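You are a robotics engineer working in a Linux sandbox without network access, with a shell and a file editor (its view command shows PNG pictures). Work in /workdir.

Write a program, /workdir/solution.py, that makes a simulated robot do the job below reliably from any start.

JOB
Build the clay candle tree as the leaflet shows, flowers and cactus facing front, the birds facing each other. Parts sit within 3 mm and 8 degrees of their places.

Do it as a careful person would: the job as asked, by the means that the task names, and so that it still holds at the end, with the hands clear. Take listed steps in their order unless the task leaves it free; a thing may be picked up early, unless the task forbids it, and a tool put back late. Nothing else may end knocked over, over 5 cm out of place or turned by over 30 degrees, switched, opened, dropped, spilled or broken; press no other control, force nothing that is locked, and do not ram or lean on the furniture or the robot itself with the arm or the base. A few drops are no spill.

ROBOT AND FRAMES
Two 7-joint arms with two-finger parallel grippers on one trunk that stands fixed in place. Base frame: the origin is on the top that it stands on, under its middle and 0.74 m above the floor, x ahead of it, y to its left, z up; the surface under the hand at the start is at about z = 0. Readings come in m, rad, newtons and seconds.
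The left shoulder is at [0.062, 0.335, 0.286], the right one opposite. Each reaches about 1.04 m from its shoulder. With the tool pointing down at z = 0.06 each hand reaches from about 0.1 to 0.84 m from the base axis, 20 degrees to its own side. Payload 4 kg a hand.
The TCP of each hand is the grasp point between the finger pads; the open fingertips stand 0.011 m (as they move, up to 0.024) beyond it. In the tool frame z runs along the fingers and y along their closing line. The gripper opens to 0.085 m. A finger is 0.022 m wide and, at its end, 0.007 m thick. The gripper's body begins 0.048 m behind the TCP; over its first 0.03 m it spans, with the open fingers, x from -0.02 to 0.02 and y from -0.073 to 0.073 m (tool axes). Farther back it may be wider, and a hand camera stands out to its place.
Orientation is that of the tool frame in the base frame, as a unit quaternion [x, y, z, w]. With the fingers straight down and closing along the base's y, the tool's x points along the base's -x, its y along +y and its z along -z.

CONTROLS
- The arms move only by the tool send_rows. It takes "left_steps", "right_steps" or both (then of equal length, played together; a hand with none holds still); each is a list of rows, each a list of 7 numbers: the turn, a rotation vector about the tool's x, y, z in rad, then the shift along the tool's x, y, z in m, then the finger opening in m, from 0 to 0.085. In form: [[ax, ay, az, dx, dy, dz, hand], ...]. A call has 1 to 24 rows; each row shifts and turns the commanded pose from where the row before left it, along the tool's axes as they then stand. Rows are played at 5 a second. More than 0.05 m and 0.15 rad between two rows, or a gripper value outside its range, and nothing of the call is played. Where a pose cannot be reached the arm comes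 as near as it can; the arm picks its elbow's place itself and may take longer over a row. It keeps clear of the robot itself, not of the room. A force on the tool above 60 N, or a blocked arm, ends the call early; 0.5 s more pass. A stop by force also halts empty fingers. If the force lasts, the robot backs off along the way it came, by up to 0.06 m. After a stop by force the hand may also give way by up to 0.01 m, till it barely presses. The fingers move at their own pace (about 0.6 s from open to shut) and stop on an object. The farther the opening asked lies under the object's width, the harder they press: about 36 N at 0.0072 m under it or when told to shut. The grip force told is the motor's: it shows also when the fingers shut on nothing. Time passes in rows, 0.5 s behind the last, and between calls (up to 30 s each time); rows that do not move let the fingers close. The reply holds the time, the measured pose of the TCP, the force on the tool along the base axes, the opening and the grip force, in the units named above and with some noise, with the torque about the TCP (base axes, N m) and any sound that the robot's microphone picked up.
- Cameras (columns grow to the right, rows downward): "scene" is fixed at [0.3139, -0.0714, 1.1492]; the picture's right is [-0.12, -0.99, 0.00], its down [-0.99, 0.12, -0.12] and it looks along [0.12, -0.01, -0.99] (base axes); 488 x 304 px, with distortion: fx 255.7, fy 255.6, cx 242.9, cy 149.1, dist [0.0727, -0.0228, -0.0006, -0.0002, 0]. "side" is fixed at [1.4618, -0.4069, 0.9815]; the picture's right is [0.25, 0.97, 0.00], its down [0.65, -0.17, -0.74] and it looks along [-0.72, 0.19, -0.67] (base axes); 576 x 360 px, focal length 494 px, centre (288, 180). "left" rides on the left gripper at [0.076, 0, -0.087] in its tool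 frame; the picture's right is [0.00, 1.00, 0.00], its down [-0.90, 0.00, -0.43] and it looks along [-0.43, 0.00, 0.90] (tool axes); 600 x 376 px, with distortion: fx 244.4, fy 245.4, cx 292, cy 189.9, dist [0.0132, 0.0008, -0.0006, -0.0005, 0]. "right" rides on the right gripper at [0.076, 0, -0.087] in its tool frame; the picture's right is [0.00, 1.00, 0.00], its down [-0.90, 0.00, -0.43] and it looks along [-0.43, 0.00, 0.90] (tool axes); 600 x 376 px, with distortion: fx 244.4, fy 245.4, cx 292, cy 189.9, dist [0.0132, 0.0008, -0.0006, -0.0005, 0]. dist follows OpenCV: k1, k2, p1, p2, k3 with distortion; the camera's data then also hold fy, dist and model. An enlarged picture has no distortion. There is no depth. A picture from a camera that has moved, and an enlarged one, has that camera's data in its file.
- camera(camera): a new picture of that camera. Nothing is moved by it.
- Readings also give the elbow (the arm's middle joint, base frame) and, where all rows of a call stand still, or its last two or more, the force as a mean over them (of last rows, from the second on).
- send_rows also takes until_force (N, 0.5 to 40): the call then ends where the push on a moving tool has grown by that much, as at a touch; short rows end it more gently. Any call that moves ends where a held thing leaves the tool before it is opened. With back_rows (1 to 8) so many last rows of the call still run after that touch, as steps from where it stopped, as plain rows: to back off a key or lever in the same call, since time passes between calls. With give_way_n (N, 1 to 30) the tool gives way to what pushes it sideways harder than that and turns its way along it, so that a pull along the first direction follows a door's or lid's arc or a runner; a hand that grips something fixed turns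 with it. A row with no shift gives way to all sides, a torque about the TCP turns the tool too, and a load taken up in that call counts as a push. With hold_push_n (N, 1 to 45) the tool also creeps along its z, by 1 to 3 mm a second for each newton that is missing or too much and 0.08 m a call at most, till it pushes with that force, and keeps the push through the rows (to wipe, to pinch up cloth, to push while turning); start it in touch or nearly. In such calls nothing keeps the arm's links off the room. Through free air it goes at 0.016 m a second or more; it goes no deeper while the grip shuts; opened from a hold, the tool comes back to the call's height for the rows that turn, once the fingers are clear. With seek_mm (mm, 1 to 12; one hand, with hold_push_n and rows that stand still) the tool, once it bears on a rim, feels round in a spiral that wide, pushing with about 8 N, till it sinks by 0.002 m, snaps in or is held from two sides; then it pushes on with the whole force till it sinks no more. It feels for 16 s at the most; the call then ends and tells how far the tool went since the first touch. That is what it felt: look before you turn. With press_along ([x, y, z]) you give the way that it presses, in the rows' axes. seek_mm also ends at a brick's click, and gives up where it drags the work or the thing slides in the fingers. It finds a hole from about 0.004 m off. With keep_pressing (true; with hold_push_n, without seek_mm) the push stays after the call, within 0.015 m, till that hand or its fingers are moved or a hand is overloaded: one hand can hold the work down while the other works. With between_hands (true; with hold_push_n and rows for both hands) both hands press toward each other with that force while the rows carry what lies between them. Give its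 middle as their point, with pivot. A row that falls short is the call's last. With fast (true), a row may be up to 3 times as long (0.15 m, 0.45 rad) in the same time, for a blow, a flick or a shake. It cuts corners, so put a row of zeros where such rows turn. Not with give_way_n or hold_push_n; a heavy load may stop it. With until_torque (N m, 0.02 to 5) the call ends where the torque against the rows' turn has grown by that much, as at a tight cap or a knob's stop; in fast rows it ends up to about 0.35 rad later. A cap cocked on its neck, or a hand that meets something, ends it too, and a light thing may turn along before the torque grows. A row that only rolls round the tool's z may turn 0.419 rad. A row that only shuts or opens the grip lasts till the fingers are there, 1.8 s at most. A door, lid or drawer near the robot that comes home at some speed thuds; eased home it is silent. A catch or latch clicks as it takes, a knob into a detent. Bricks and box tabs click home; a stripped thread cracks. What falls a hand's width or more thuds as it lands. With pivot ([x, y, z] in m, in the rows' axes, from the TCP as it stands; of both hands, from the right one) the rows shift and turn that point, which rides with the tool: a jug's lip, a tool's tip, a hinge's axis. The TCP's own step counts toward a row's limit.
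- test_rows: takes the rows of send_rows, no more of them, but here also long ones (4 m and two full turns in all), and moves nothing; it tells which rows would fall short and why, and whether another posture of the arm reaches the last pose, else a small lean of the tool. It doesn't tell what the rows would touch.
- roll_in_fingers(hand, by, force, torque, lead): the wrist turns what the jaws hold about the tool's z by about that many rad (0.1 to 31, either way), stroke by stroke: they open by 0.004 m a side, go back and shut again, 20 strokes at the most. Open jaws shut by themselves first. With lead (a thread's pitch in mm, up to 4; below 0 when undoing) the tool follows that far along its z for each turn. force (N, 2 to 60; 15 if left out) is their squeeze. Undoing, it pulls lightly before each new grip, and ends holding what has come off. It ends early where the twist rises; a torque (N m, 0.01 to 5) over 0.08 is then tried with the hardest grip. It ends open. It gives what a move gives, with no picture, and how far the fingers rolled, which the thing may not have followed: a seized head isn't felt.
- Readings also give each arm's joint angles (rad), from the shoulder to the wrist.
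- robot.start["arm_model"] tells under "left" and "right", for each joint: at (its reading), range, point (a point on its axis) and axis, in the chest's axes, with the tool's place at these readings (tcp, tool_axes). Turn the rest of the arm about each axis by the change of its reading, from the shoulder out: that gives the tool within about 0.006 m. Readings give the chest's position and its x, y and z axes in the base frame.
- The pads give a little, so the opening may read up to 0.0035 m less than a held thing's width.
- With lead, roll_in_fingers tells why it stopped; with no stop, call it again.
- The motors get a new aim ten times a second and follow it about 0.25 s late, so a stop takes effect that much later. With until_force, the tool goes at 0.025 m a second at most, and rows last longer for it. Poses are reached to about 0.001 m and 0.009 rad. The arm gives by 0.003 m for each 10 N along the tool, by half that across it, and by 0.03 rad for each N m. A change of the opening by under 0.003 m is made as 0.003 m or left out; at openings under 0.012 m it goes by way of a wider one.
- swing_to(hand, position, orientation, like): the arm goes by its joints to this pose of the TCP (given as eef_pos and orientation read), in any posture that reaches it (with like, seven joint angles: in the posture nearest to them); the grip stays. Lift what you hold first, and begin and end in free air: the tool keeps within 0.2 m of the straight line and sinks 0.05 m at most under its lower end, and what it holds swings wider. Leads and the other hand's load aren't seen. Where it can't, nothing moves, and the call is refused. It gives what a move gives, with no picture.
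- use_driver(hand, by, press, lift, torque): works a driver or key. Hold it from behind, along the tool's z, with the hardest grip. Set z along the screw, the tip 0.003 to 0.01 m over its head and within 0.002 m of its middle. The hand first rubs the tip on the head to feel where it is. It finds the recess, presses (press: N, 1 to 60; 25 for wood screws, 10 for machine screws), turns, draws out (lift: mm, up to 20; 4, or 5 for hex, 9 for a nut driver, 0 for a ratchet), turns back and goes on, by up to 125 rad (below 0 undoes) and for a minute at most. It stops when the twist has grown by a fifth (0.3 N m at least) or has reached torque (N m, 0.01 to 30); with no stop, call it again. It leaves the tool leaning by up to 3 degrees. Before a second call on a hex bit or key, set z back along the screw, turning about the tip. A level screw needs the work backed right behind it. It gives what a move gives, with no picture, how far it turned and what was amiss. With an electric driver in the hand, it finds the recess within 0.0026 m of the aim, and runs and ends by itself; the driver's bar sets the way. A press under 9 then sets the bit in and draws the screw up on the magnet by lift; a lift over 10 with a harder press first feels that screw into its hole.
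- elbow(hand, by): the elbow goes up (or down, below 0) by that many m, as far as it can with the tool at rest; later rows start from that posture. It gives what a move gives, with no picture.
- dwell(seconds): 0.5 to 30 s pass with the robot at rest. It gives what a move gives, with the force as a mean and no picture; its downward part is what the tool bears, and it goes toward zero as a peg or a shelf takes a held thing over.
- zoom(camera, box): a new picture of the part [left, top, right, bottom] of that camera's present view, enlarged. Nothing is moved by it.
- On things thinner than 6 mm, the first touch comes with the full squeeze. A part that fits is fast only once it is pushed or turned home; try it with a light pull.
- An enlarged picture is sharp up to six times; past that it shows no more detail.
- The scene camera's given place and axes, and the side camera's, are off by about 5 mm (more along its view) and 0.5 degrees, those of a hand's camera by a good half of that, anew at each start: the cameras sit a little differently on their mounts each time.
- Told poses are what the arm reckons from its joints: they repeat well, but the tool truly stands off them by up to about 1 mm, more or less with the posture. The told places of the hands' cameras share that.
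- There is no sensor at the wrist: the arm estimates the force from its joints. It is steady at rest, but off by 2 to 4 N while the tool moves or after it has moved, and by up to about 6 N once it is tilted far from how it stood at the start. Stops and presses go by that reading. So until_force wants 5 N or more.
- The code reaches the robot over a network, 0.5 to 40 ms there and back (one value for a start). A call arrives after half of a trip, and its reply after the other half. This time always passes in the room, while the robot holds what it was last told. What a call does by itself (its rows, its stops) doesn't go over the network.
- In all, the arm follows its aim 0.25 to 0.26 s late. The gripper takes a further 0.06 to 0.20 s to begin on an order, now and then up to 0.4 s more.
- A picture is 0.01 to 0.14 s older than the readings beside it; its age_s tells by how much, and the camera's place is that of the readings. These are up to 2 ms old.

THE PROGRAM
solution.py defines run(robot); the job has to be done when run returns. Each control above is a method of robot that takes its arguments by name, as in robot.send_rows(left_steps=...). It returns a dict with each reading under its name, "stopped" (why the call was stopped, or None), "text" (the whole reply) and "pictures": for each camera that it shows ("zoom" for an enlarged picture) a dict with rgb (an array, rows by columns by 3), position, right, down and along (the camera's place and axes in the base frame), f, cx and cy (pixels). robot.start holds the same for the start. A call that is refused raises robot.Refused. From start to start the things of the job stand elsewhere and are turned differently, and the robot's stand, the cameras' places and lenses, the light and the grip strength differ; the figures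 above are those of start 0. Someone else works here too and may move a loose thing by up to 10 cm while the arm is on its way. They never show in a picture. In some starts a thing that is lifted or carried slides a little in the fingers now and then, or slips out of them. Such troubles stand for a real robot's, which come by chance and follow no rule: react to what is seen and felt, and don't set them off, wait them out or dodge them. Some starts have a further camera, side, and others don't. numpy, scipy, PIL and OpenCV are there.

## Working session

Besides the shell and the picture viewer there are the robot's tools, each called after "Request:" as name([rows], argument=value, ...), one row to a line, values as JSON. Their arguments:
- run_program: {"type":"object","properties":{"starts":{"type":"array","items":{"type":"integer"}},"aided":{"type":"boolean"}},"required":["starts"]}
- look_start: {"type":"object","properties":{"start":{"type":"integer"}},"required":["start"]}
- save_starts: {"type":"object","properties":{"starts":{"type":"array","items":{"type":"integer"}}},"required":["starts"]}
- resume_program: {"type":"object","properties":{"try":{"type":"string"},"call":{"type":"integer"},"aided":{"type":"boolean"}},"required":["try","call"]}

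Start 0 reads:
t: 0.0
left_eef_pos: [0.4585, -0.0348, 0.3594]
left_orientation: [0.0, 1.0, -0.001, 0.001]
left_contact_force: [0.0, 0.0, 0.0]
left_ft_torque: [0.0, 0.0, 0.0]
left_grip_width: 0.0853
left_gripper_force: 0.0
left_joint angles: [0.417, 0.672, -0.794, 0.89, 0.466, 1.723, 2.129]
left_elbow: [0.2991, 0.2321, 0.6179]
right_eef_pos: [0.3931, -0.4338, 0.3049]
right_orientation: [0.0, 1.0, 0.0, 0.0]
right_contact_force: [0.0, 0.0, 0.0]
right_ft_torque: [0.0, 0.0, 0.0]
right_grip_width: 0.0853
right_gripper_force: 0.1
right_joint angles: [0.857, 0.4, 1.611, 1.775, -0.405, 1.398, -2.311]
right_elbow: [0.1799, -0.2101, 0.671]
chest position: [-0.0001, -0.0001, 0.2857]
chest axes: [[1.0, 0.0, 0.0], [0.0, 1.0, 0.0], [0.0, 0.0, 1.0]]
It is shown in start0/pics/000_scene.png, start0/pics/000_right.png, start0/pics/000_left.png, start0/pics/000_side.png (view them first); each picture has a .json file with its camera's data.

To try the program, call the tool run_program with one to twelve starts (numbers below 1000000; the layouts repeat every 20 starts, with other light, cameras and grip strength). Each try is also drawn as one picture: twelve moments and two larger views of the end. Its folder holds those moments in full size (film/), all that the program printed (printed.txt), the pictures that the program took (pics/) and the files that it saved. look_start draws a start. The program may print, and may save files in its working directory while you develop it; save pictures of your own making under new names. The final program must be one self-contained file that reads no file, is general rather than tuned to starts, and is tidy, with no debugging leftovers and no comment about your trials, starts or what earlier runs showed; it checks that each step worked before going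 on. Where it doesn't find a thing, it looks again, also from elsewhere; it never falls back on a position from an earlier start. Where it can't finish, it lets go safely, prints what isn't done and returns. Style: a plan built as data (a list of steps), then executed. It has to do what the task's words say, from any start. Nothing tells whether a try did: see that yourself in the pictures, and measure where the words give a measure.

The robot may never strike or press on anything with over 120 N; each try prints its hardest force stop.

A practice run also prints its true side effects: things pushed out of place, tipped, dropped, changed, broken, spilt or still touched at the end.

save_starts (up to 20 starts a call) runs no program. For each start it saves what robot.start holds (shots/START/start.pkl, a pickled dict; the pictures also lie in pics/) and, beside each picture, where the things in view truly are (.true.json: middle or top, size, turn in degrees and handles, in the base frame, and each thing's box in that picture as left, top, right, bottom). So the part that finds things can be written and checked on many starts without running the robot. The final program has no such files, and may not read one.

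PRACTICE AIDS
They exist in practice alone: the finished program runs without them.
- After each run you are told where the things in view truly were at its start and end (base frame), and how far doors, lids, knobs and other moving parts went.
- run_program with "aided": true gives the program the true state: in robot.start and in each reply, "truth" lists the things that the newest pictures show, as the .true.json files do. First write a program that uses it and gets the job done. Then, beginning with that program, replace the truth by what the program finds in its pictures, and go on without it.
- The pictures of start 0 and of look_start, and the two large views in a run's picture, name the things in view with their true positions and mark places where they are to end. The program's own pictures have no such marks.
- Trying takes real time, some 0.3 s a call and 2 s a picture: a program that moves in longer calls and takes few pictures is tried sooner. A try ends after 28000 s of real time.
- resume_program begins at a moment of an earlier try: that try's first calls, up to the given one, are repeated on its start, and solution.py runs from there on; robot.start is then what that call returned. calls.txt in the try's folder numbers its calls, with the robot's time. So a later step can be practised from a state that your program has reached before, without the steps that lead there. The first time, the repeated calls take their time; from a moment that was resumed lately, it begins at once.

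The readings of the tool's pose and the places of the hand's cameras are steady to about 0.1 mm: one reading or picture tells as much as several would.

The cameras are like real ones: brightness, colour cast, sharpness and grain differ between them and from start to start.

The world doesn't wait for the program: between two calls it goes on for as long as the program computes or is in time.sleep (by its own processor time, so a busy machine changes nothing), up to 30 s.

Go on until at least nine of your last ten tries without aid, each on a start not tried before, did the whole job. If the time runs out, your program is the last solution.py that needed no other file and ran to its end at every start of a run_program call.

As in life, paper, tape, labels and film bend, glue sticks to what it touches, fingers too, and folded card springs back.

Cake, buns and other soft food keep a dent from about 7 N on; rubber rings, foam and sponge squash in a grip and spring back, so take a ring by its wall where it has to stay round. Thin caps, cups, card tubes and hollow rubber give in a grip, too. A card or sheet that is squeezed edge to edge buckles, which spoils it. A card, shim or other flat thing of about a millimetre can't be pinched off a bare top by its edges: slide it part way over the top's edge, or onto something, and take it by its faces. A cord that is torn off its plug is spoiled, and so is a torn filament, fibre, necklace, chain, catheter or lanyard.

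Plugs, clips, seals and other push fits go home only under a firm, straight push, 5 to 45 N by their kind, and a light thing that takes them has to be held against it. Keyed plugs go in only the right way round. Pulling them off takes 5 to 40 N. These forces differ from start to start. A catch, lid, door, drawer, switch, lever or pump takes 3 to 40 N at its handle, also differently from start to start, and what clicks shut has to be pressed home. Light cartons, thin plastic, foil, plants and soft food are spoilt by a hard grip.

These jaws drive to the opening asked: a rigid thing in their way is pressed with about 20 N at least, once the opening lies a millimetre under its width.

```bash
cd /workdir; ls -laR . | head -60; cat start0/pics/*.json | head -150; nproc; free -g; python3 -V
```

```text
.:
total 16
drwxr-xr-x  4 agent agent 4096 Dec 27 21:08 .
drwxr-xr-x 22 root  root  4096 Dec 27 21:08 ..
drwxr-xr-x  2 agent agent 4096 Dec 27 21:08 pics
drwxr-xr-x  3 agent agent 4096 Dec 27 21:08 start0

./pics:
total 8
drwxr-xr-x 2 agent agent 4096 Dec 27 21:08 .
drwxr-xr-x 4 agent agent 4096 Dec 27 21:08 ..

./start0:
total 12
drwxr-xr-x 3 agent agent 4096 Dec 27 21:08 .
drwxr-xr-x 4 agent agent 4096 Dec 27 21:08 ..
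drwxr-xr-x 2 agent agent 4096 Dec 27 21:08 pics

./start0/pics:
total 1248
drwxr-xr-x 2 agent agent   4096 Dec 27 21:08 .
drwxr-xr-x 3 agent agent   4096 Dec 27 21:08 ..
-rw-r--r-- 1 agent agent    274 Jan  1  1970 000_left.json
-rw-r--r-- 1 agent agent 294748 Jan  1  1970 000_left.png
-rw-r--r-- 1 agent agent    275 Jan  1  1970 000_right.json
-rw-r--r-- 1 agent agent 339055 Jan  1  1970 000_right.png
-rw-r--r-- 1 agent agent    279 Jan  1  1970 000_scene.json
-rw-r--r-- 1 agent agent 271092 Jan  1  1970 000_scene.png
-rw-r--r-- 1 agent agent    198 Jan  1  1970 000_side.json
-rw-r--r-- 1 agent agent 343807 Jan  1  1970 000_side.png
{"position": [0.3809, -0.0357, 0.445], "right": [0.0001, 1.0, -0.0014], "down": [0.9024, 0.0005, 0.4309], "along": [0.4309, -0.0013, -0.9024], "f": 244.4, "cx": 292.0, "cy": 189.9, "fy": 245.4, "dist": [0.0132, 0.0008, -0.0006, -0.0005, 0], "model": "radial", "age_s": 0.03}{"position": [0.3156, -0.4348, 0.3914], "right": [0.0002, 1.0, 0.0003], "down": [0.9028, -0.0003, 0.4299], "along": [0.4299, 0.0002, -0.9028], "f": 244.4, "cx": 292.0, "cy": 189.9, "fy": 245.4, "dist": [0.0132, 0.0008, -0.0006, -0.0005, 0], "model": "radial", "age_s": 0.037}{"position": [0.3139, -0.0714, 1.1492], "right": [-0.1209, -0.9927, 0.0], "down": [-0.9857, 0.1201, -0.1183], "along": [0.1174, -0.0143, -0.993], "f": 255.7, "cx": 242.9, "cy": 149.1, "fy": 255.6, "dist": [0.0727, -0.0228, -0.0006, -0.0002, 0], "model": "radial", "age_s": 0.075}{"position": [1.4618, -0.4069, 0.9815], "right": [0.2514, 0.9679, 0.0], "down": [0.6462, -0.1678, -0.7445], "along": [-0.7206, 0.1871, -0.6676], "f": 494.5, "cx": 288.0, "cy": 180.0, "age_s": 0.082}2
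               total        used        free      shared  buff/cache   available
Mem:               3           0           3           0           0           3
Swap:              0           0           0
Python 3.13.15
```

View /workdir/start0/pics/000_scene.png

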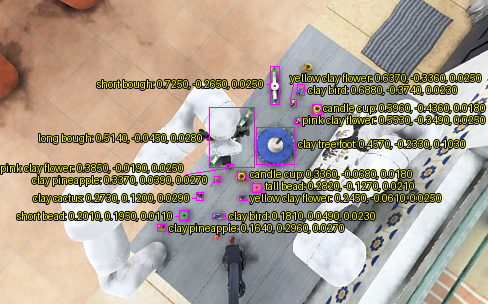

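View /workdir/start0/pics/000_right.png

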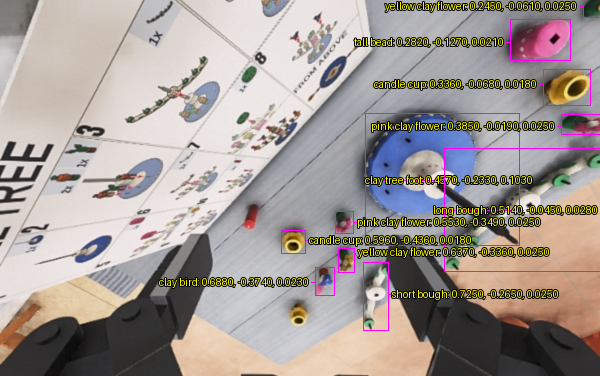

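View /workdir/start0/pics/000_left.png

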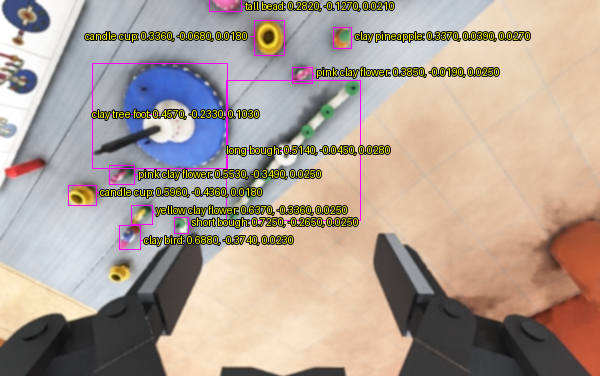

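View /workdir/start0/pics/000_side.png

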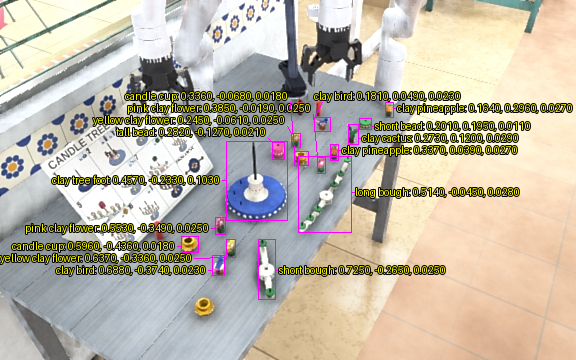

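Request:
save_starts(starts=[0,1,2,3,4,5,6,7,8,9,10,11,12,13,14,15,16,17,18,19])

```text
shots/0: start.pkl, pics/000_scene.true.json, pics/000_right.true.json, pics/000_left.true.json, pics/000_side.true.json
shots/1: start.pkl, pics/000_scene.true.json, pics/000_right.true.json, pics/000_left.true.json, pics/000_side.true.json
shots/2: start.pkl, pics/000_scene.true.json, pics/000_right.true.json, pics/000_left.true.json, pics/000_side.true.json
shots/3: start.pkl, pics/000_scene.true.json, pics/000_right.true.json, pics/000_left.true.json, pics/000_side.true.json
shots/4: start.pkl, pics/000_scene.true.json, pics/000_right.true.json, pics/000_left.true.json, pics/000_side.true.json
shots/5: start.pkl, pics/000_scene.true.json, pics/000_right.true.json, pics/000_left.true.json, pics/000_side.true.json
shots/6: start.pkl, pics/000_scene.true.json, pics/000_right.true.json, pics/000_left.true.json, pics/000_side.true.json
shots/7: start.pkl, pics/000_scene.true.json, pics/000_right.true.json, pics/000_left.true.json, pics/000_side.true.json
shots/8: start.pkl, pics/000_scene.true.json, pics/000_right.true.json, pics/000_left.true.json, pics/000_side.true.json
shots/9: start.pkl, pics/000_scene.true.json, pics/000_right.true.json, pics/000_left.true.json, pics/000_side.true.json
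shots/10: start.pkl, pics/000_scene.true.json, pics/000_right.true.json, pics/000_left.true.json, pics/000_side.true.json
shots/11: start.pkl, pics/000_scene.true.json, pics/000_right.true.json, pics/000_left.true.json, pics/000_side.true.json
shots/12: start.pkl, pics/000_scene.true.json, pics/000_right.true.json, pics/000_left.true.json, pics/000_side.true.json
shots/13: start.pkl, pics/000_scene.true.json, pics/000_right.true.json, pics/000_left.true.json, pics/000_side.true.json
shots/14: start.pkl, pics/000_scene.true.json, pics/000_right.true.json, pics/000_left.true.json, pics/000_side.true.json
shots/15: start.pkl, pics/000_scene.true.json, pics/000_right.true.json, pics/000_left.true.json, pics/000_side.true.json
shots/16: start.pkl, pics/000_scene.true.json, pics/000_right.true.json, pics/000_left.true.json, pics/000_side.true.json
shots/17: start.pkl, pics/000_scene.true.json, pics/000_right.true.json, pics/000_left.true.json, pics/000_side.true.json
shots/18: start.pkl, pics/000_scene.true.json, pics/000_right.true.json, pics/000_left.true.json, pics/000_side.true.json
shots/19: start.pkl, pics/000_scene.true.json, pics/000_right.true.json, pics/000_left.true.json, pics/000_side.true.json
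```

```bash
cd /workdir; ls -la shots/0 shots/0/pics; cat shots/0/pics/000_side.true.json; echo; python3 -c "
import pickle
d=pickle.load(open('shots/0/start.pkl','rb'))
for k,v in d.items():
    if k=='pictures':
        for c,p in v.items(): print(c,{a:(b if a!='rgb' else b.shape) for a,b in p.items()})
    else: print(k,':',v)
"; pip list 2>/dev/null; which gcc g++ cc
```

```text
shots/0:
total 2384
drwxr-xr-x  3 agent agent    4096 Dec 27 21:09 .
drwxr-xr-x 22 agent agent    4096 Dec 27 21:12 ..
drwxr-xr-x  2 agent agent    4096 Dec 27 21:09 pics
-rw-r--r--  1 agent agent 2426150 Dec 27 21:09 start.pkl

shots/0/pics:
total 1204
drwxr-xr-x 2 agent agent   4096 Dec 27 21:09 .
drwxr-xr-x 3 agent agent   4096 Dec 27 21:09 ..
-rw-r--r-- 1 agent agent    274 Jan  1  1970 000_left.json
-rw-r--r-- 1 agent agent 280518 Jan  1  1970 000_left.png
-rw-r--r-- 1 agent agent   2629 Jan  1  1970 000_left.true.json
-rw-r--r-- 1 agent agent    275 Jan  1  1970 000_right.json
-rw-r--r-- 1 agent agent 323968 Jan  1  1970 000_right.png
-rw-r--r-- 1 agent agent   2637 Jan  1  1970 000_right.true.json
-rw-r--r-- 1 agent agent    279 Jan  1  1970 000_scene.json
-rw-r--r-- 1 agent agent 251186 Jan  1  1970 000_scene.png
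-rw-r--r-- 1 agent agent   2783 Jan  1  1970 000_scene.true.json
-rw-r--r-- 1 agent agent    198 Jan  1  1970 000_side.json
-rw-r--r-- 1 agent agent 326865 Jan  1  1970 000_side.png
-rw-r--r-- 1 agent agent   2787 Jan  1  1970 000_side.true.json
{"time_s": 0.0, "things": [{"name": "clay tree foot", "centre": [0.457, -0.233, 0.103], "size": [0.166, 0.166, 0.205], "yaw": -11.0, "tilt": 0, "foot_top_z": [0.0, 0.205], "box": [226, 141, 287, 220]}, {"name": "long bough", "centre": [0.514, -0.045, 0.028], "size": [0.326, 0.038, 0.057], "yaw": 138.0, "tilt": 0, "foot_top_z": [0.0, 0.057], "box": [298, 156, 351, 232]}, {"name": "tall bead", "centre": [0.282, -0.127, 0.021], "size": [0.038, 0.038, 0.042], "yaw": -33.0, "tilt": 0, "foot_top_z": [0.0, 0.042], "box": [272, 142, 284, 159]}, {"name": "short bough", "centre": [0.725, -0.265, 0.025], "size": [0.17, 0.038, 0.049], "yaw": -6.0, "tilt": 0, "foot_top_z": [0.0, 0.049], "box": [258, 239, 275, 299]}, {"name": "short bead", "centre": [0.201, 0.195, 0.011], "size": [0.038, 0.038, 0.022], "yaw": 56.0, "tilt": 0, "foot_top_z": [0.0, 0.022], "box": [359, 118, 371, 129]}, {"name": "clay cactus", "centre": [0.273, 0.12, 0.029], "size": [0.039, 0.02, 0.058], "yaw": -148.0, "tilt": 0, "foot_top_z": [0.0, 0.058], "box": [348, 124, 358, 144]}, {"name": "clay pineapple", "centre": [0.337, 0.039, 0.027], "size": [0.025, 0.025, 0.054], "yaw": 133.0, "tilt": 0, "foot_top_z": [0.0, 0.054], "box": [330, 144, 338, 160]}, {"name": "clay pineapple", "centre": [0.164, 0.296, 0.027], "size": [0.025, 0.025, 0.054], "yaw": 115.0, "tilt": 0, "foot_top_z": [0.0, 0.054], "box": [385, 102, 393, 117]}, {"name": "yellow clay flower", "centre": [0.637, -0.336, 0.025], "size": [0.034, 0.02, 0.049], "yaw": 141.0, "tilt": 0, "foot_top_z": [0.0, 0.049], "box":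 [226, 239, 235, 257]}, {"name": "yellow clay flower", "centre": [0.245, -0.061, 0.025], "size": [0.034, 0.02, 0.049], "yaw": -73.0, "tilt": 0, "foot_top_z": [0.0, 0.049], "box": [291, 133, 300, 147]}, {"name": "pink clay flower", "centre": [0.553, -0.349, 0.025], "size": [0.034, 0.02, 0.049], "yaw": 130.0, "tilt": 0, "foot_top_z": [0.0, 0.049], "box": [215, 217, 225, 234]}, {"name": "pink clay flower", "centre": [0.385, -0.019, 0.025], "size": [0.034, 0.02, 0.049], "yaw": 121.0, "tilt": 0, "foot_top_z": [0.0, 0.049], "box": [317, 157, 325, 173]}, {"name": "clay bird", "centre": [0.688, -0.374, 0.023], "size": [0.055, 0.02, 0.045], "yaw": 147.0, "tilt": 0, "foot_top_z": [0.0, 0.045], "box": [212, 255, 224, 275]}, {"name": "clay bird", "centre": [0.181, 0.049, 0.023], "size": [0.055, 0.02, 0.045], "yaw": 90.0, "tilt": 0, "foot_top_z": [0.0, 0.045], "box": [314, 117, 330, 131]}, {"name": "candle cup", "centre": [0.596, -0.436, 0.018], "size": [0.042, 0.042, 0.036], "yaw": -108.0, "tilt": 0, "foot_top_z": [0.0, 0.036], "box": [181, 236, 198, 252]}, {"name": "candle cup", "centre": [0.336, -0.068, 0.018], "size": [0.042, 0.042, 0.036], "yaw": 116.0, "tilt": 0, "foot_top_z": [0.0, 0.036], "box": [294, 151, 308, 165]}]}
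stopped : None
text : t: 0.0
left_eef_pos: [0.4585, -0.0348, 0.3594]
left_orientation: [0.0, 1.0, -0.001, 0.001]
left_contact_force: [0.0, 0.0, 0.0]
left_ft_torque: [0.0, 0.0, 0.0]
left_grip_width: 0.0853
left_gripper_force: 0.0
left_joint angles: [0.417, 0.672, -0.794, 0.89, 0.466, 1.723, 2.129]
left_elbow: [0.2991, 0.2321, 0.6179]
right_eef_pos: [0.3931, -0.4338, 0.3049]
right_orientation: [0.0, 1.0, 0.0, 0.0]
right_contact_force: [0.0, 0.0, 0.0]
right_ft_torque: [0.0, 0.0, 0.0]
right_grip_width: 0.0853
right_gripper_force: 0.1
right_joint angles: [0.857, 0.4, 1.611, 1.775, -0.405, 1.398, -2.311]
right_elbow: [0.1799, -0.2101, 0.671]
chest position: [-0.0001, -0.0001, 0.2857]
chest axes: [[1.0, 0.0, 0.0], [0.0, 1.0, 0.0], [0.0, 0.0, 1.0]]
t : 0.0
left_eef_pos : [0.4585, -0.0348, 0.3594]
left_orientation : [0.0, 1.0, -0.001, 0.001]
left_contact_force : [0.0, 0.0, 0.0]
left_ft_torque : [0.0, 0.0, 0.0]
left_grip_width : 0.0853
left_gripper_force : 0.0
left_joint angles : [0.417, 0.672, -0.794, 0.89, 0.466, 1.723, 2.129]
left_elbow : [0.2991, 0.2321, 0.6179]
right_eef_pos : [0.3931, -0.4338, 0.3049]
right_orientation : [0.0, 1.0, 0.0, 0.0]
right_contact_force : [0.0, 0.0, 0.0]
right_ft_torque : [0.0, 0.0, 0.0]
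right_grip_width : 0.0853
right_gripper_force : 0.1
right_joint angles : [0.857, 0.4, 1.611, 1.775, -0.405, 1.398, -2.311]
right_elbow : [0.1799, -0.2101, 0.671]
chest position : [-0.0001, -0.0001, 0.2857]
chest axes : [[1.0, 0.0, 0.0], [0.0, 1.0, 0.0], [0.0, 0.0, 1.0]]
scene {'position': array([ 0.3139, -0.0714,  1.1492]), 'right': array([-0.1209, -0.9927,  0.    ]), 'down': array([-0.9857,  0.1201, -0.1183]), 'along': array([ 0.1174, -0.0143, -0.993 ]), 'f': 255.7, 'cx': 242.9, 'cy': 149.1, 'fy': 255.6, 'dist': array([ 0.0727, -0.0228, -0.0006, -0.0002,  0.    ]), 'model': 'radial', 'age_s': 0.075, 'rgb': (304, 488, 3)}
right {'position': array([ 0.3156, -0.4348,  0.3914]), 'right': array([2.e-04, 1.e+00, 3.e-04]), 'down': array([ 9.028e-01, -3.000e-04,  4.299e-01]), 'along': array([ 4.299e-01,  2.000e-04, -9.028e-01]), 'f': 244.4, 'cx': 292.0, 'cy': 189.9, 'fy': 245.4, 'dist': array([ 0.0132,  0.0008, -0.0006, -0.0005,  0.    ]), 'model': 'radial', 'age_s': 0.037, 'rgb': (376, 600, 3)}
left {'position': array([ 0.3809, -0.0357,  0.445 ]), 'right': array([ 1.0e-04,  1.0e+00, -1.4e-03]), 'down': array([9.024e-01, 5.000e-04, 4.309e-01]), 'along': array([ 0.4309, -0.0013, -0.9024]), 'f': 244.4, 'cx': 292.0, 'cy': 189.9, 'fy': 245.4, 'dist': array([ 0.0132,  0.0008, -0.0006, -0.0005,  0.    ]), 'model': 'radial', 'age_s': 0.03, 'rgb': (376, 600, 3)}
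side {'position': array([ 1.4618, -0.4069,  0.9815]), 'right': array([0.2514, 0.9679, 0.    ]), 'down': array([ 0.6462, -0.1678, -0.7445]), 'along': array([-0.7206,  0.1871, -0.6676]), 'f': 494.5, 'cx': 288.0, 'cy': 180.0, 'age_s': 0.082, 'rgb': (360, 576, 3)}
arm_model : {'left': {'at': [0.41678, 0.67143, -0.79447, 0.89047, 0.466, 1.72316, 2.12913], 'range': [[-3.05433, 3.05433], [-2.19911, 2.19911], [-3.05433, 3.05433], [0.03491, 2.53073], [-3.05433, 3.05433], [-2.04204, 2.04204], [-3.05433, 3.05433]], 'point': [[0.06, 0.33, -0.1283], [0.0622, 0.3349, 0.0], [0.1844, 0.2878, 0.1647], [0.2991, 0.2321, 0.3323], [0.4031, 0.0548, 0.3671], [0.4584, -0.0341, 0.3834], [0.4584, -0.0344, 0.2159]], 'axis': [[0.0, 0.0, -1.0], [0.4048, 0.9144, 0.0], [0.5689, -0.2519, 0.7829], [0.7944, 0.4146, -0.4439], [0.5233, -0.8382, 0.1536], [0.8483, 0.5296, 0.0], [0.001, -0.0015, -1.0]], 'slides': [False, False, False, False, False, False, False], 'tcp': [0.4585, -0.0346, 0.0739], 'tool_axes': [[-1.0, 0.0002, -0.001], [0.0002, 1.0, -0.0015], [0.001, -0.0015, -1.0]]}, 'right': {'at': [0.85678, 0.39968, 1.61059, 1.77483, -0.40561, 1.39853, -2.31099], 'range': [[-3.05433, 3.05433], [-2.19911, 2.19911], [-3.05433, 3.05433], [0.03491, 2.53073], [-3.05433, 3.05433], [-2.04204, 2.04204], [-3.05433, 3.05433]], 'point': [[0.06, -0.33, -0.1283], [0.0641, -0.3335, 0.0], [0.1225, -0.2758, 0.1938], [0.1801, -0.2097, 0.3852], [0.3226, -0.357, 0.3469], [0.3931, -0.434, 0.3288], [0.3933, -0.4339, 0.1613]], 'axis': [[0.0, 0.0, 1.0], [-0.7558, 0.6548, 0.0], [-0.2548, -0.2941, -0.9212], [0.6328, 0.6696, -0.3888], [-0.6644, 0.7275, 0.1715], [0.7384, 0.6744, -0.0001], [0.0001, 0.0001, 1.0]], 'slides': [False, False, False, False, False, False, False], 'tcp': [0.3932, -0.4339, 0.0193], 'tool_axes': [[-1.0, 0.0001,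 0.0001], [0.0001, 1.0, -0.0001], [-0.0001, -0.0001, -1.0]]}}which: no gcc in (/usr/local/sbin:/usr/local/bin:/usr/sbin:/usr/bin:/sbin:/bin)
which: no g++ in (/usr/local/sbin:/usr/local/bin:/usr/sbin:/usr/bin:/sbin:/bin)
which: no cc in (/usr/local/sbin:/usr/local/bin:/usr/sbin:/usr/bin:/sbin:/bin)
```

```bash
cd /workdir; python3 -c "
import cv2,scipy,numpy,PIL; print(cv2.__version__,scipy.__version__,numpy.__version__,PIL.__version__)
import importlib.metadata as m; print([d.name for d in m.distributions()])
"; mkdir -p dev; cat > dev/montage.py <<'E'
import cv2, numpy as np, sys
def mont(files, cols, out, scale=1.0, labels=None):
    ims=[]
    for i,f in enumerate(files):
        im=cv2.imread(f) if isinstance(f,str) else f
        im=cv2.resize(im,None,fx=scale,fy=scale,interpolation=cv2.INTER_AREA if scale<1 else cv2.INTER_CUBIC)
        lab=labels[i] if labels else (f if isinstance(f,str) else str(i))
        cv2.putText(im,lab[-40:],(3,12),0,0.4,(0,0,0),3);cv2.putText(im,lab[-40:],(3,12),0,0.4,(255,255,255),1)
        ims.append(im)
    h=max(i.shape[0] for i in ims);w=max(i.shape[1] for i in ims)
    rows=(len(ims)+cols-1)//cols
    M=np.zeros((rows*h,cols*w,3),np.uint8)
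    for i,im in enumerate(ims):
        r,c=divmod(i,cols);M[r*h:r*h+im.shape[0],c*w:c*w+im.shape[1]]=im
    cv2.imwrite(out,M)
if __name__=='__main__':
    mont(sys.argv[4:],int(sys.argv[2]),sys.argv[1],float(sys.argv[3]))
E
python3 dev/montage.py dev/m1.png 4 1 $(for i in $(seq 0 19); do echo shots/$i/pics/000_scene.png; done)
python3 dev/montage.py dev/m2.png 4 0.85 $(for i in $(seq 0 19); do echo shots/$i/pics/000_side.png; done)
```

```text
4.12.0 1.16.1 2.3.5 12.3.0
['opencv-python-headless', 'PyOpenGL', 'scipy', 'pillow', 'fsspec', 'numpy', 'absl-py', 'glfw', 'mujoco', 'etils', 'typing_extensions', 'importlib_resources', 'zipp']
```

View /workdir/dev/m1.png

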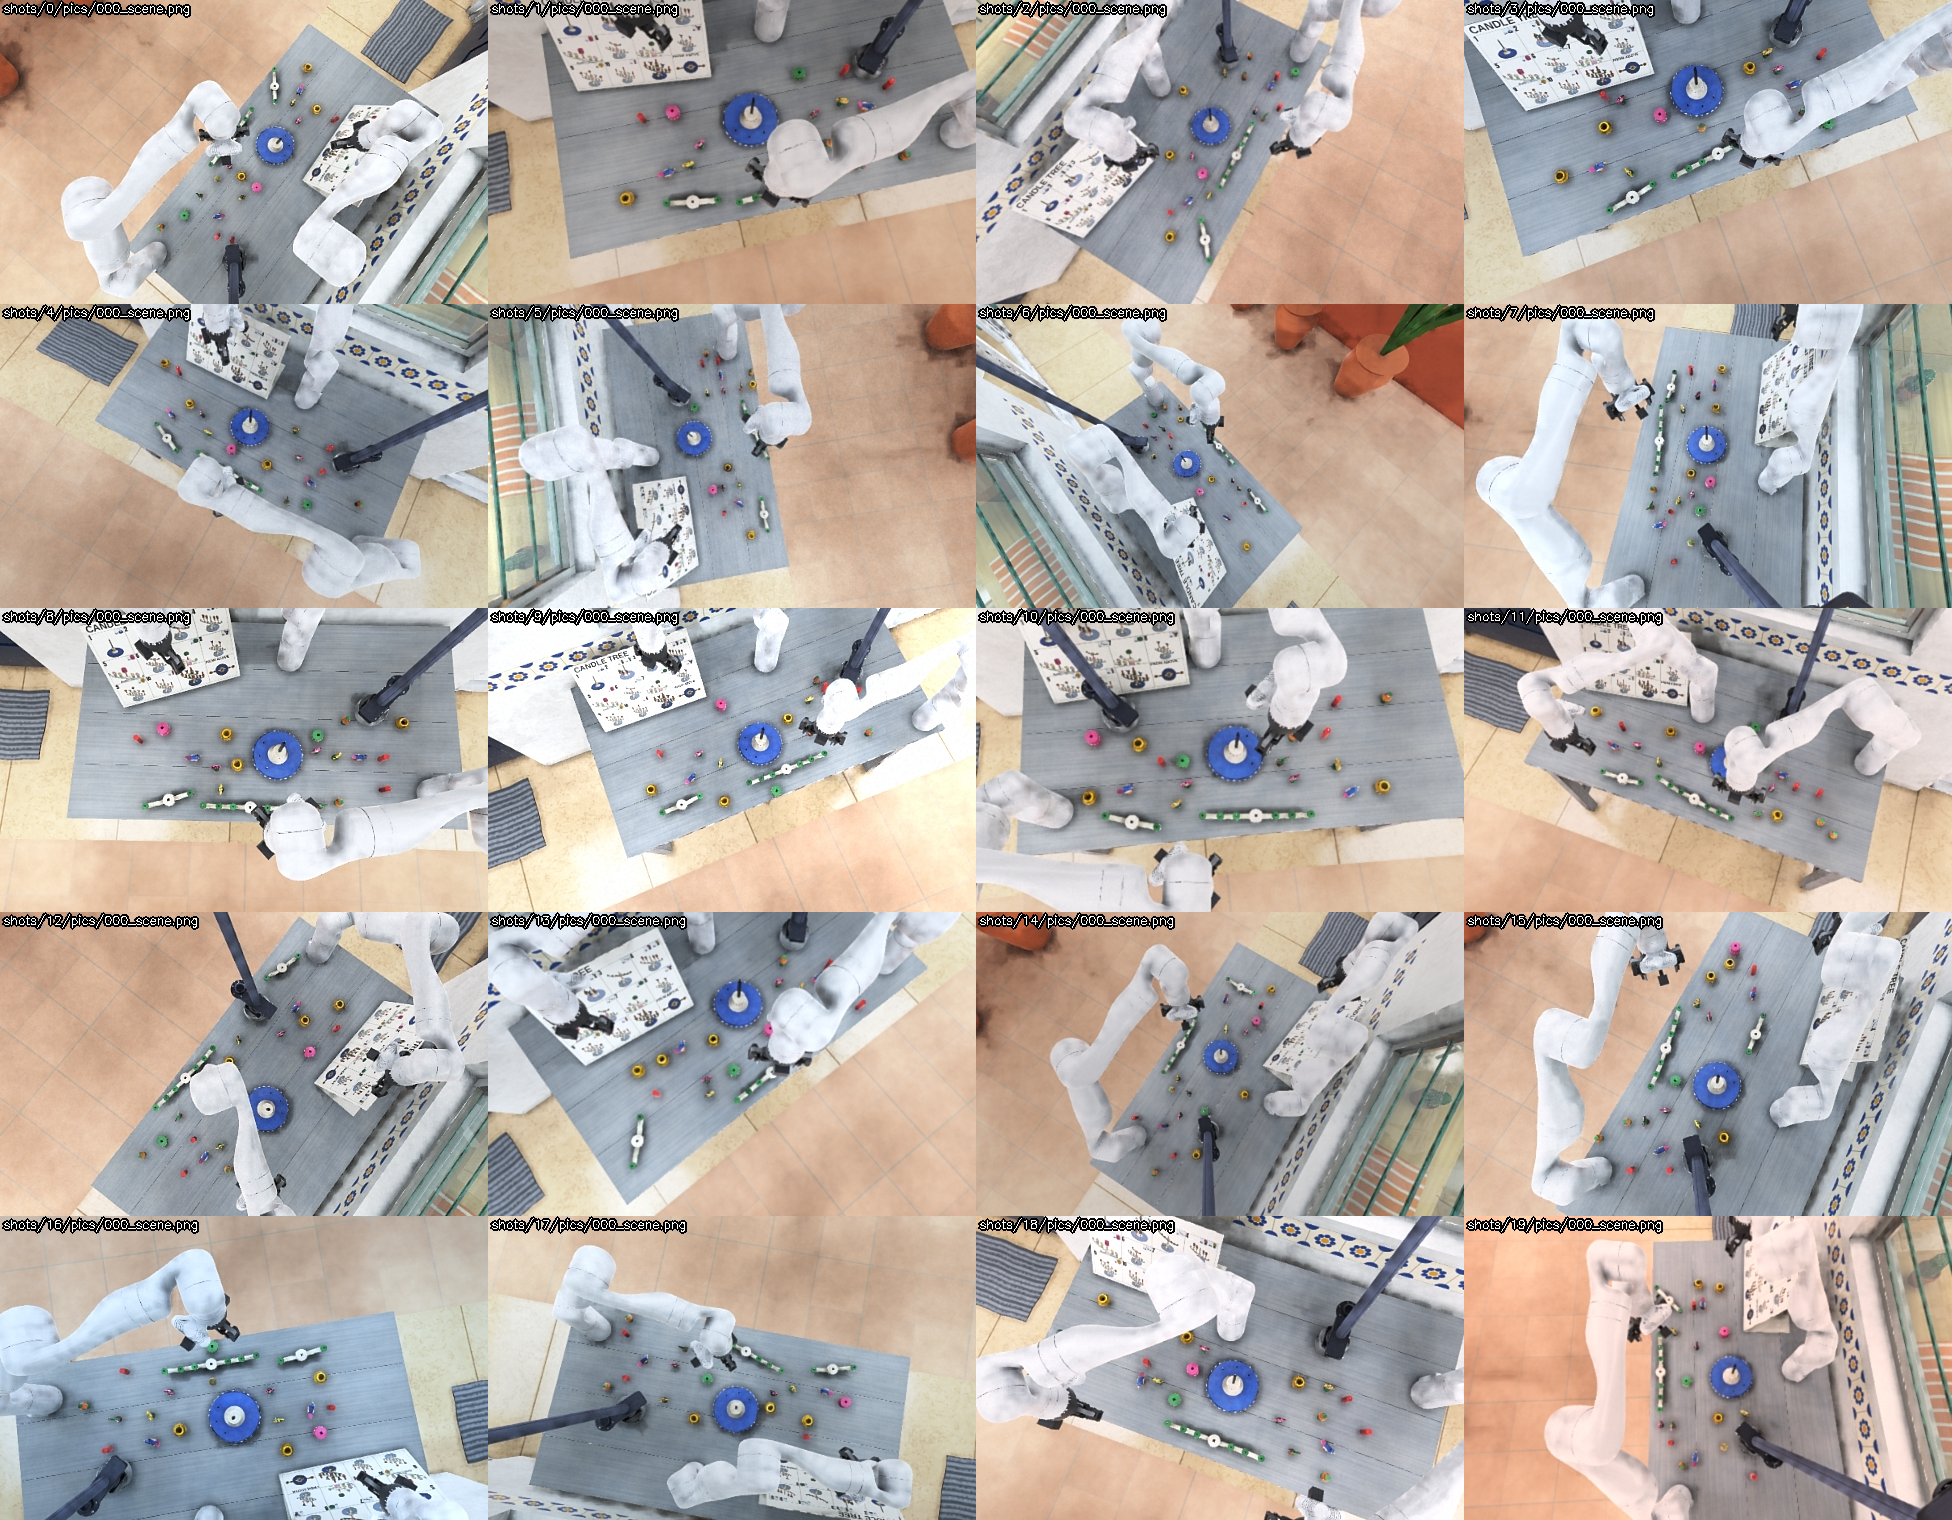

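View /workdir/dev/m2.png

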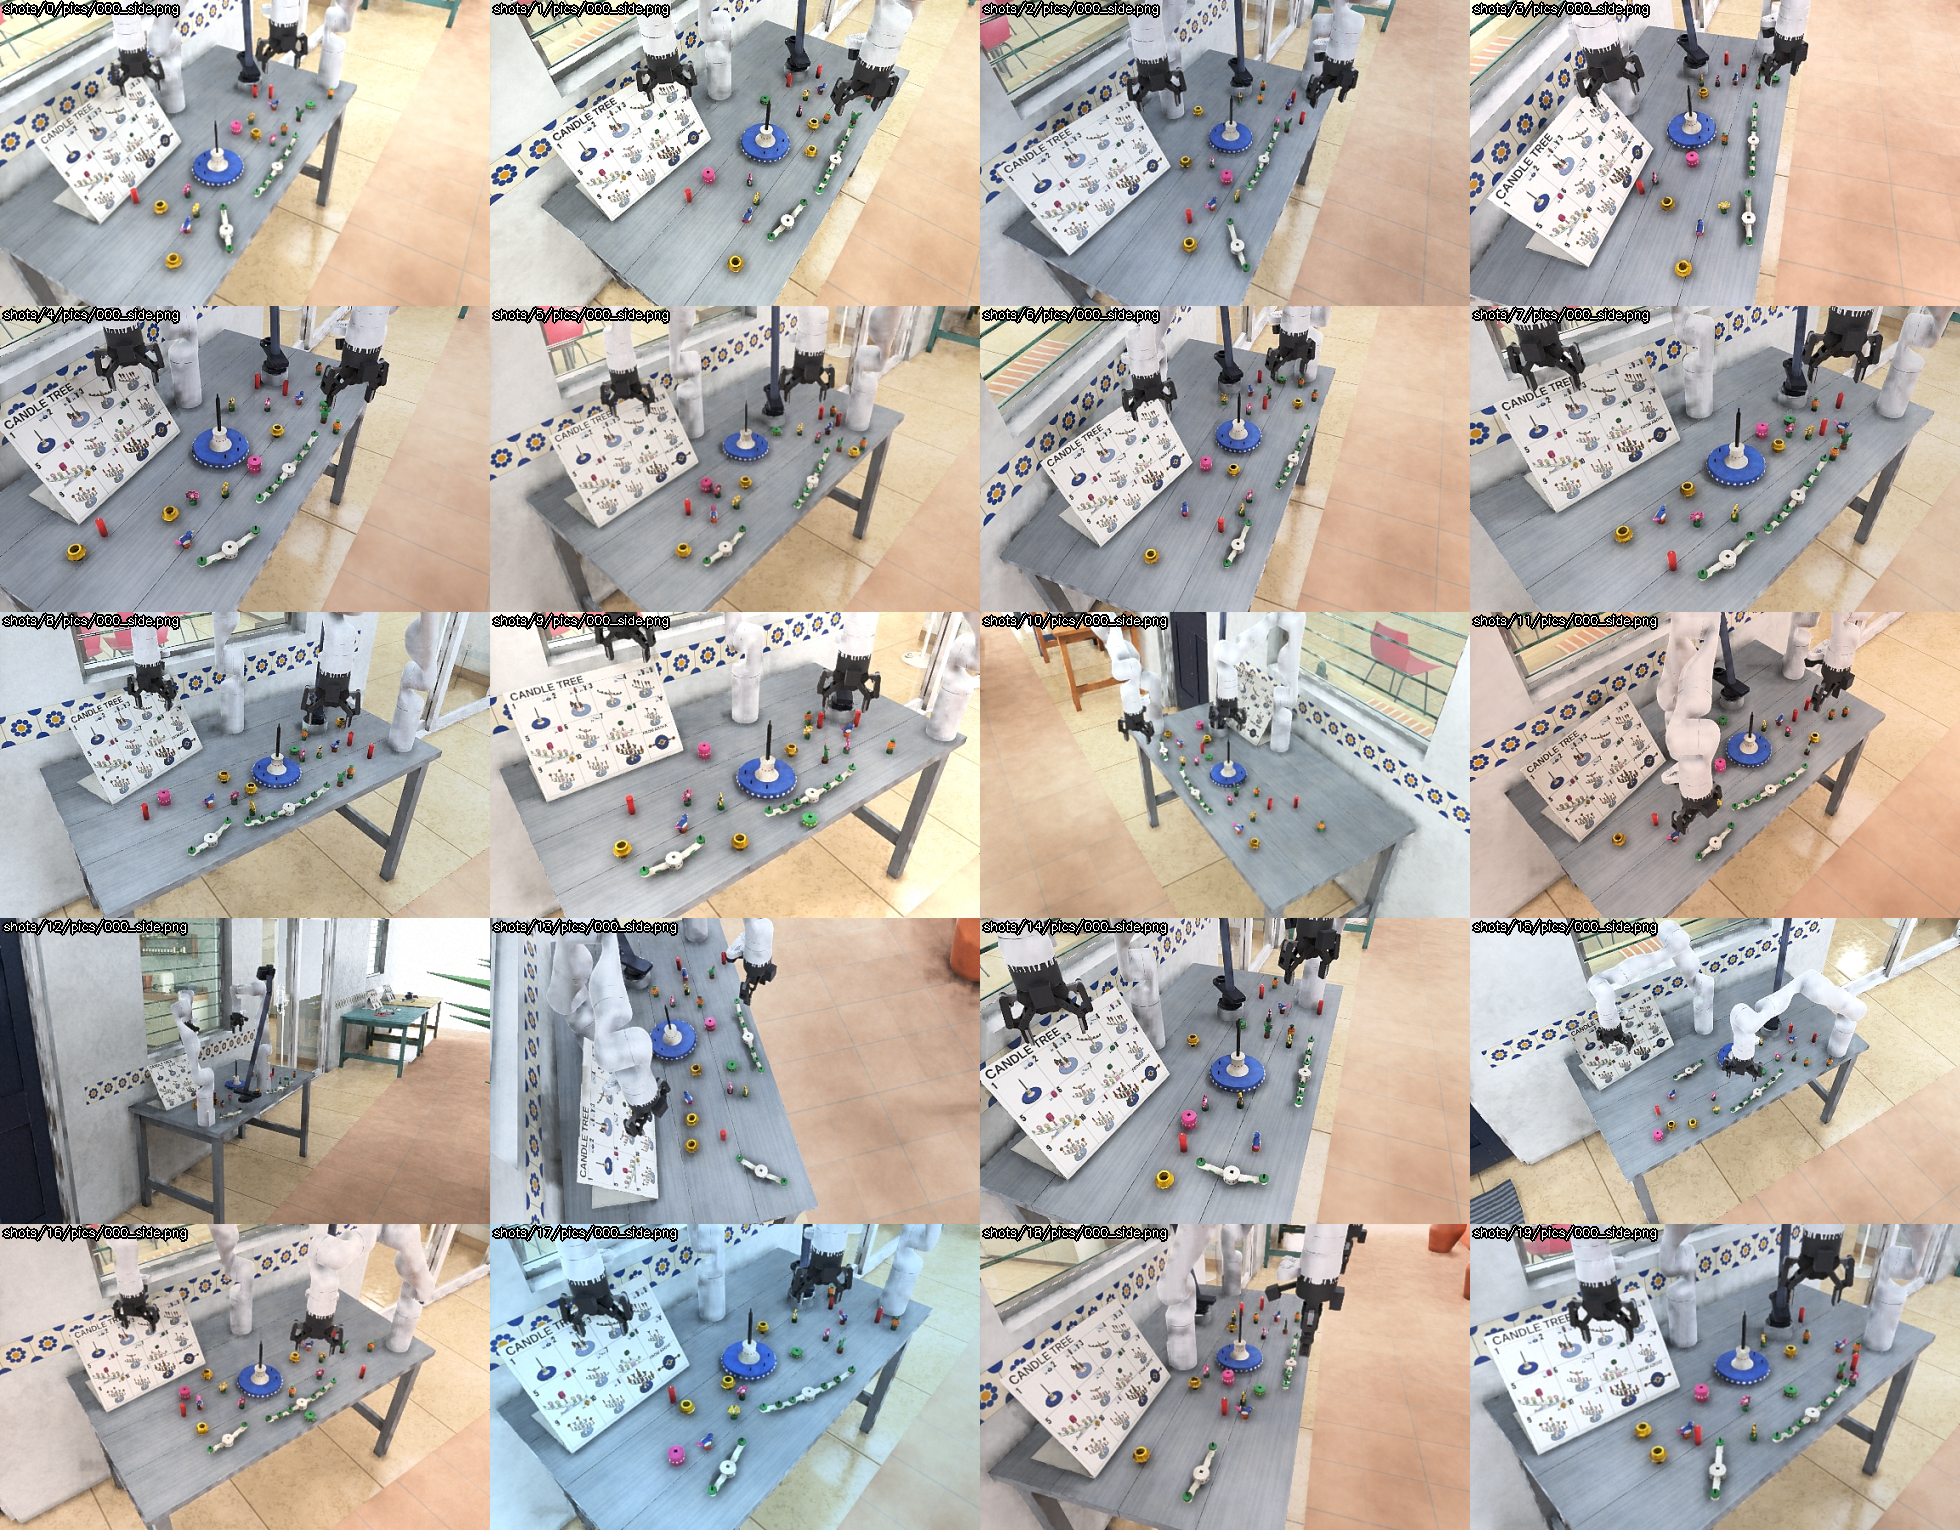

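```bash
cd /workdir; cat > solution.py <<'E'
import numpy as np
from PIL import Image
def run(robot):
    print([m for m in dir(robot) if not m.startswith('_')])
    print(robot.start.get('truth'))
    for i,box in enumerate([[10,60,120,150],[100,50,210,140],[20,130,130,220],[110,110,220,200]]):
        r=robot.zoom(camera='side',box=box)
        print(r['text'])
        print({k:(v if k!='rgb' else v.shape) for k,v in r['pictures']['zoom'].items()})
    r=robot.zoom(camera='side',box=[5,50,235,225])
    print(r.keys())
    r=robot.camera(camera='right')
    print(r['text'])
E
python3 - <<'E'
import json,glob
for s in range(20):
    d={}
    for f in glob.glob(f'/workdir/shots/{s}/pics/*.true.json'):
        for t in json.load(open(f))['things']:
            d[(t['name'],tuple(t['centre']))]=t
    print(s,len(d),[ (k[0],k[1],v['yaw']) for k,v in d.items() if 'foot' in k[0] or 'leaf' in k[0]], sorted(set(k[0] for k in d))if s<2 else '')
E
```

```text
0 16 [('clay tree foot', (0.457, -0.233, 0.103), -11.0)] ['candle cup', 'clay bird', 'clay cactus', 'clay pineapple', 'clay tree foot', 'long bough', 'pink clay flower', 'short bead', 'short bough', 'tall bead', 'yellow clay flower']
1 16 [('clay tree foot', (0.355, -0.216, 0.103), 118.0)] ['candle cup', 'clay bird', 'clay cactus', 'clay pineapple', 'clay tree foot', 'long bough', 'pink clay flower', 'short bead', 'short bough', 'tall bead', 'yellow clay flower']
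2 16 [('clay tree foot', (0.299, -0.157, 0.103), -83.0)] 
3 16 [('clay tree foot', (0.299, -0.182, 0.103), 133.0)] 
4 16 [('clay tree foot', (0.336, -0.274, 0.103), 137.0)] 
5 16 [('clay tree foot', (0.185, -0.13, 0.103), 173.0)] 
6 16 [('clay tree foot', (0.3, -0.102, 0.103), 39.0)] 
7 16 [('clay tree foot', (0.343, -0.217, 0.103), -41.0)] 
8 16 [('clay tree foot', (0.34, -0.11, 0.103), 52.0)] 
9 16 [('clay tree foot', (0.396, -0.221, 0.103), 51.0)] 
10 16 [('clay tree foot', (0.342, 0.133, 0.103), 139.0)] 
11 16 [('clay tree foot', (0.234, -0.147, 0.103), -180.0)] 
12 16 [('clay tree foot', (0.261, -0.289, 0.103), 156.0)] 
13 16 [('clay tree foot', (0.285, -0.171, 0.103), -45.0)] 
14 16 [('clay tree foot', (0.333, -0.139, 0.103), -50.0)] 
15 16 [('clay tree foot', (0.217, -0.137, 0.103), 35.0)] 
16 16 [('clay tree foot', (0.374, -0.201, 0.103), -128.0)] 
17 16 [('clay tree foot', (0.32, -0.22, 0.103), 135.0)] 
18 16 [('clay tree foot', (0.246, -0.258, 0.103), -83.0)] 
19 16 [('clay tree foot', (0.222, -0.132, 0.103), -129.0)] 
```

Request:
run_program(starts=[9], aided=true)

```text
start 9: the program ran to its end; ended at 0 s after 6 calls; force stops 0; side effects: none; picture: runs/002_start9/film.png
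truly, at the start (base frame, m): clay tree foot middle [0.396, -0.221, 0.103], turned 51.0 degrees; long bough middle [0.455, -0.091, 0.028], turned 134.0 degrees; tall bead middle [0.312, -0.421, 0.021], turned -28.0 degrees; short bough middle [0.731, -0.4, 0.025], turned 137.0 degrees; short bead middle [0.546, -0.095, 0.011], turned -18.0 degrees; clay cactus middle [0.281, -0.054, 0.029], turned 14.0 degrees; clay pineapple middle [0.199, 0.147, 0.027], turned -5.0 degrees; clay pineapple middle [0.071, -0.111, 0.027], turned 135.0 degrees; yellow clay flower middle [0.53, -0.329, 0.025], turned -167.0 degrees; yellow clay flower middle [0.159, -0.109, 0.025], turned 130.0 degrees; pink clay flower middle [0.529, -0.42, 0.025], turned 149.0 degrees; pink clay flower middle [0.22, 0.013, 0.025], turned -176.0 degrees; clay bird middle [0.627, -0.408, 0.023], turned 161.0 degrees; clay bird middle [0.126, 0.018, 0.023], turned 120.0 degrees; candle cup middle [0.659, -0.259, 0.018], turned 177.0 degrees; candle cup middle [0.265, -0.158, 0.018], turned 22.0 degrees
truly, at the end (base frame, m): clay tree foot middle [0.396, -0.221, 0.103], turned 51.0 degrees; long bough middle [0.455, -0.091, 0.028], turned 134.0 degrees; tall bead middle [0.312, -0.421, 0.021], turned -28.0 degrees; short bough middle [0.731, -0.4, 0.025], turned 137.0 degrees; short bead middle [0.546, -0.095, 0.011], turned -18.0 degrees; clay cactus middle [0.281, -0.054, 0.029], turned 14.0 degrees; clay pineapple middle [0.199, 0.147, 0.027], turned -5.0 degrees; clay pineapple middle [0.071, -0.111, 0.027], turned 135.0 degrees; yellow clay flower middle [0.53, -0.329, 0.025], turned -167.0 degrees; yellow clay flower middle [0.159, -0.109, 0.025], turned 130.0 degrees; pink clay flower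 middle [0.529, -0.42, 0.025], turned 149.0 degrees; pink clay flower middle [0.22, 0.013, 0.025], turned -176.0 degrees; clay bird middle [0.627, -0.408, 0.023], turned 161.0 degrees; clay bird middle [0.126, 0.018, 0.023], turned 120.0 degrees; candle cup middle [0.659, -0.259, 0.018], turned 177.0 degrees; candle cup middle [0.265, -0.158, 0.018], turned 22.0 degrees
 [0.0, 0.054]}, {'name': 'yellow clay flower', 'centre': [0.53, -0.329, 0.025], 'size': [0.034, 0.02, 0.049], 'yaw': -167.0, 'tilt': 0, 'foot_top_z': [0.0, 0.049]}, {'name': 'yellow clay flower', 'centre': [0.159, -0.109, 0.025], 'size': [0.034, 0.02, 0.049], 'yaw': 130.0, 'tilt': 0, 'foot_top_z': [0.0, 0.049]}, {'name': 'pink clay flower', 'centre': [0.529, -0.42, 0.025], 'size': [0.034, 0.02, 0.049], 'yaw': 149.0, 'tilt': 0, 'foot_top_z': [0.0, 0.049]}, {'name': 'pink clay flower', 'centre': [0.22, 0.013, 0.025], 'size': [0.034, 0.02, 0.049], 'yaw': -176.0, 'tilt': 0, 'foot_top_z': [0.0, 0.049]}, {'name': 'clay bird', 'centre': [0.627, -0.408, 0.023], 'size': [0.055, 0.02, 0.045], 'yaw': 161.0, 'tilt': 0, 'foot_top_z': [0.0, 0.045]}, {'name': 'clay bird', 'centre': [0.126, 0.018, 0.023], 'size': [0.055, 0.02, 0.045], 'yaw': 120.0, 'tilt': 0, 'foot_top_z': [0.0, 0.045]}, {'name': 'candle cup', 'centre': [0.659, -0.259, 0.018], 'size': [0.042, 0.042, 0.036], 'yaw': 177.0, 'tilt': 0, 'foot_top_z': [0.0, 0.036]}, {'name': 'candle cup', 'centre': [0.265, -0.158, 0.018], 'size': [0.042, 0.042, 0.036], 'yaw': 22.0, 'tilt': 0, 'foot_top_z': [0.0, 0.036]}]
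4.00 times; it has an f, cx and cy of its own
{'position': array([ 1.3306, -0.1664,  0.7851]), 'right': array([-0.1582,  0.9874,  0.    ]), 'down': array([ 0.611 ,  0.0979, -0.7856]), 'along': array([-0.7757, -0.1243, -0.6188]), 'f': 1978.2, 'cx': 1152.0, 'cy': 480.0, 'age_s': 0.041, 'rgb': (360, 576, 3)}
4.00 times; it has an f, cx and cy of its own
{'position': array([ 1.3306, -0.1664,  0.7851]), 'right': array([-0.1582,  0.9874,  0.    ]), 'down': array([ 0.611 ,  0.0979, -0.7856]), 'along': array([-0.7757, -0.1243, -0.6188]), 'f': 1978.2, 'cx': 820.0, 'cy': 520.0, 'age_s': 0.024, 'rgb': (360, 576, 3)}
4.00 times; it has an f, cx and cy of its own
{'position': array([ 1.3306, -0.1664,  0.7851]), 'right': array([-0.1582,  0.9874,  0.    ]), 'down': array([ 0.611 ,  0.0979, -0.7856]), 'along': array([-0.7757, -0.1243, -0.6188]), 'f': 1978.2, 'cx': 1140.0, 'cy': 200.0, 'age_s': 0.03, 'rgb': (360, 576, 3)}
4.00 times; it has an f, cx and cy of its own
{'position': array([ 1.3306, -0.1664,  0.7851]), 'right': array([-0.1582,  0.9874,  0.    ]), 'down': array([ 0.611 ,  0.0979, -0.7856]), 'along': array([-0.7757, -0.1243, -0.6188]), 'f': 1978.2, 'cx': 780.0, 'cy': 280.0, 'age_s': 0.047, 'rgb': (360, 576, 3)}
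dict_keys(['stopped', 'text', '2.06 times; it has an f, cx and cy of its own', 'truth', 'pictures'])
taken
```

```bash
cd /workdir; ls -R runs | head -50; head -c 600 runs/002_start9/printed.txt; cat runs/002_start9/calls.txt; cd runs/002_start9/pics; python3 ../../../dev/montage.py /workdir/dev/m1.png 2 1.6 00[1-4]*zoom*.png
```

```text
runs:
002_start9

runs/002_start9:
calls.txt
film
film.png
pics
printed.txt
solution.py

runs/002_start9/film:
00_0s.png
01_0s.png
02_0s.png
03_0s.png
04_0s.png
05_0s.png
06_0s.png
07_0s.png
08_0s.png
09_0s.png
10_0s.png
11_0s.png

runs/002_start9/pics:
000_left.json
000_left.png
000_right.json
000_right.png
000_scene.json
000_scene.png
000_side.json
000_side.png
001_zoom.json
001_zoom.png
002_zoom.json
002_zoom.png
003_zoom.json
003_zoom.png
004_zoom.json
004_zoom.png
005_zoom.json
005_zoom.png
006_right.json
006_right.png
['Refused', 'start']
[{'name': 'clay tree foot', 'centre': [0.396, -0.221, 0.103], 'size': [0.166, 0.166, 0.205], 'yaw': 51.0, 'tilt': 0, 'foot_top_z': [0.0, 0.205]}, {'name': 'long bough', 'centre': [0.455, -0.091, 0.028], 'size': [0.326, 0.038, 0.057], 'yaw': 134.0, 'tilt': 0, 'foot_top_z': [0.0, 0.057]}, {'name': 'tall bead', 'centre': [0.312, -0.421, 0.021], 'size': [0.038, 0.038, 0.042], 'yaw': -28.0, 'tilt': 0, 'foot_top_z': [0.0, 0.042]}, {'name': 'short bough', 'centre': [0.731, -0.4, 0.025], 'size': [0.17, 0.038, 0.049], 'yaw': 137.0, 'tilt': 0, 'foot_top_z': [0.0, 0.049]}, {'name': '1 0.1 s zoom
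2 0.1 s zoom
3 0.1 s zoom
4 0.2 s zoom
5 0.2 s zoom
6 0.3 s camera
```

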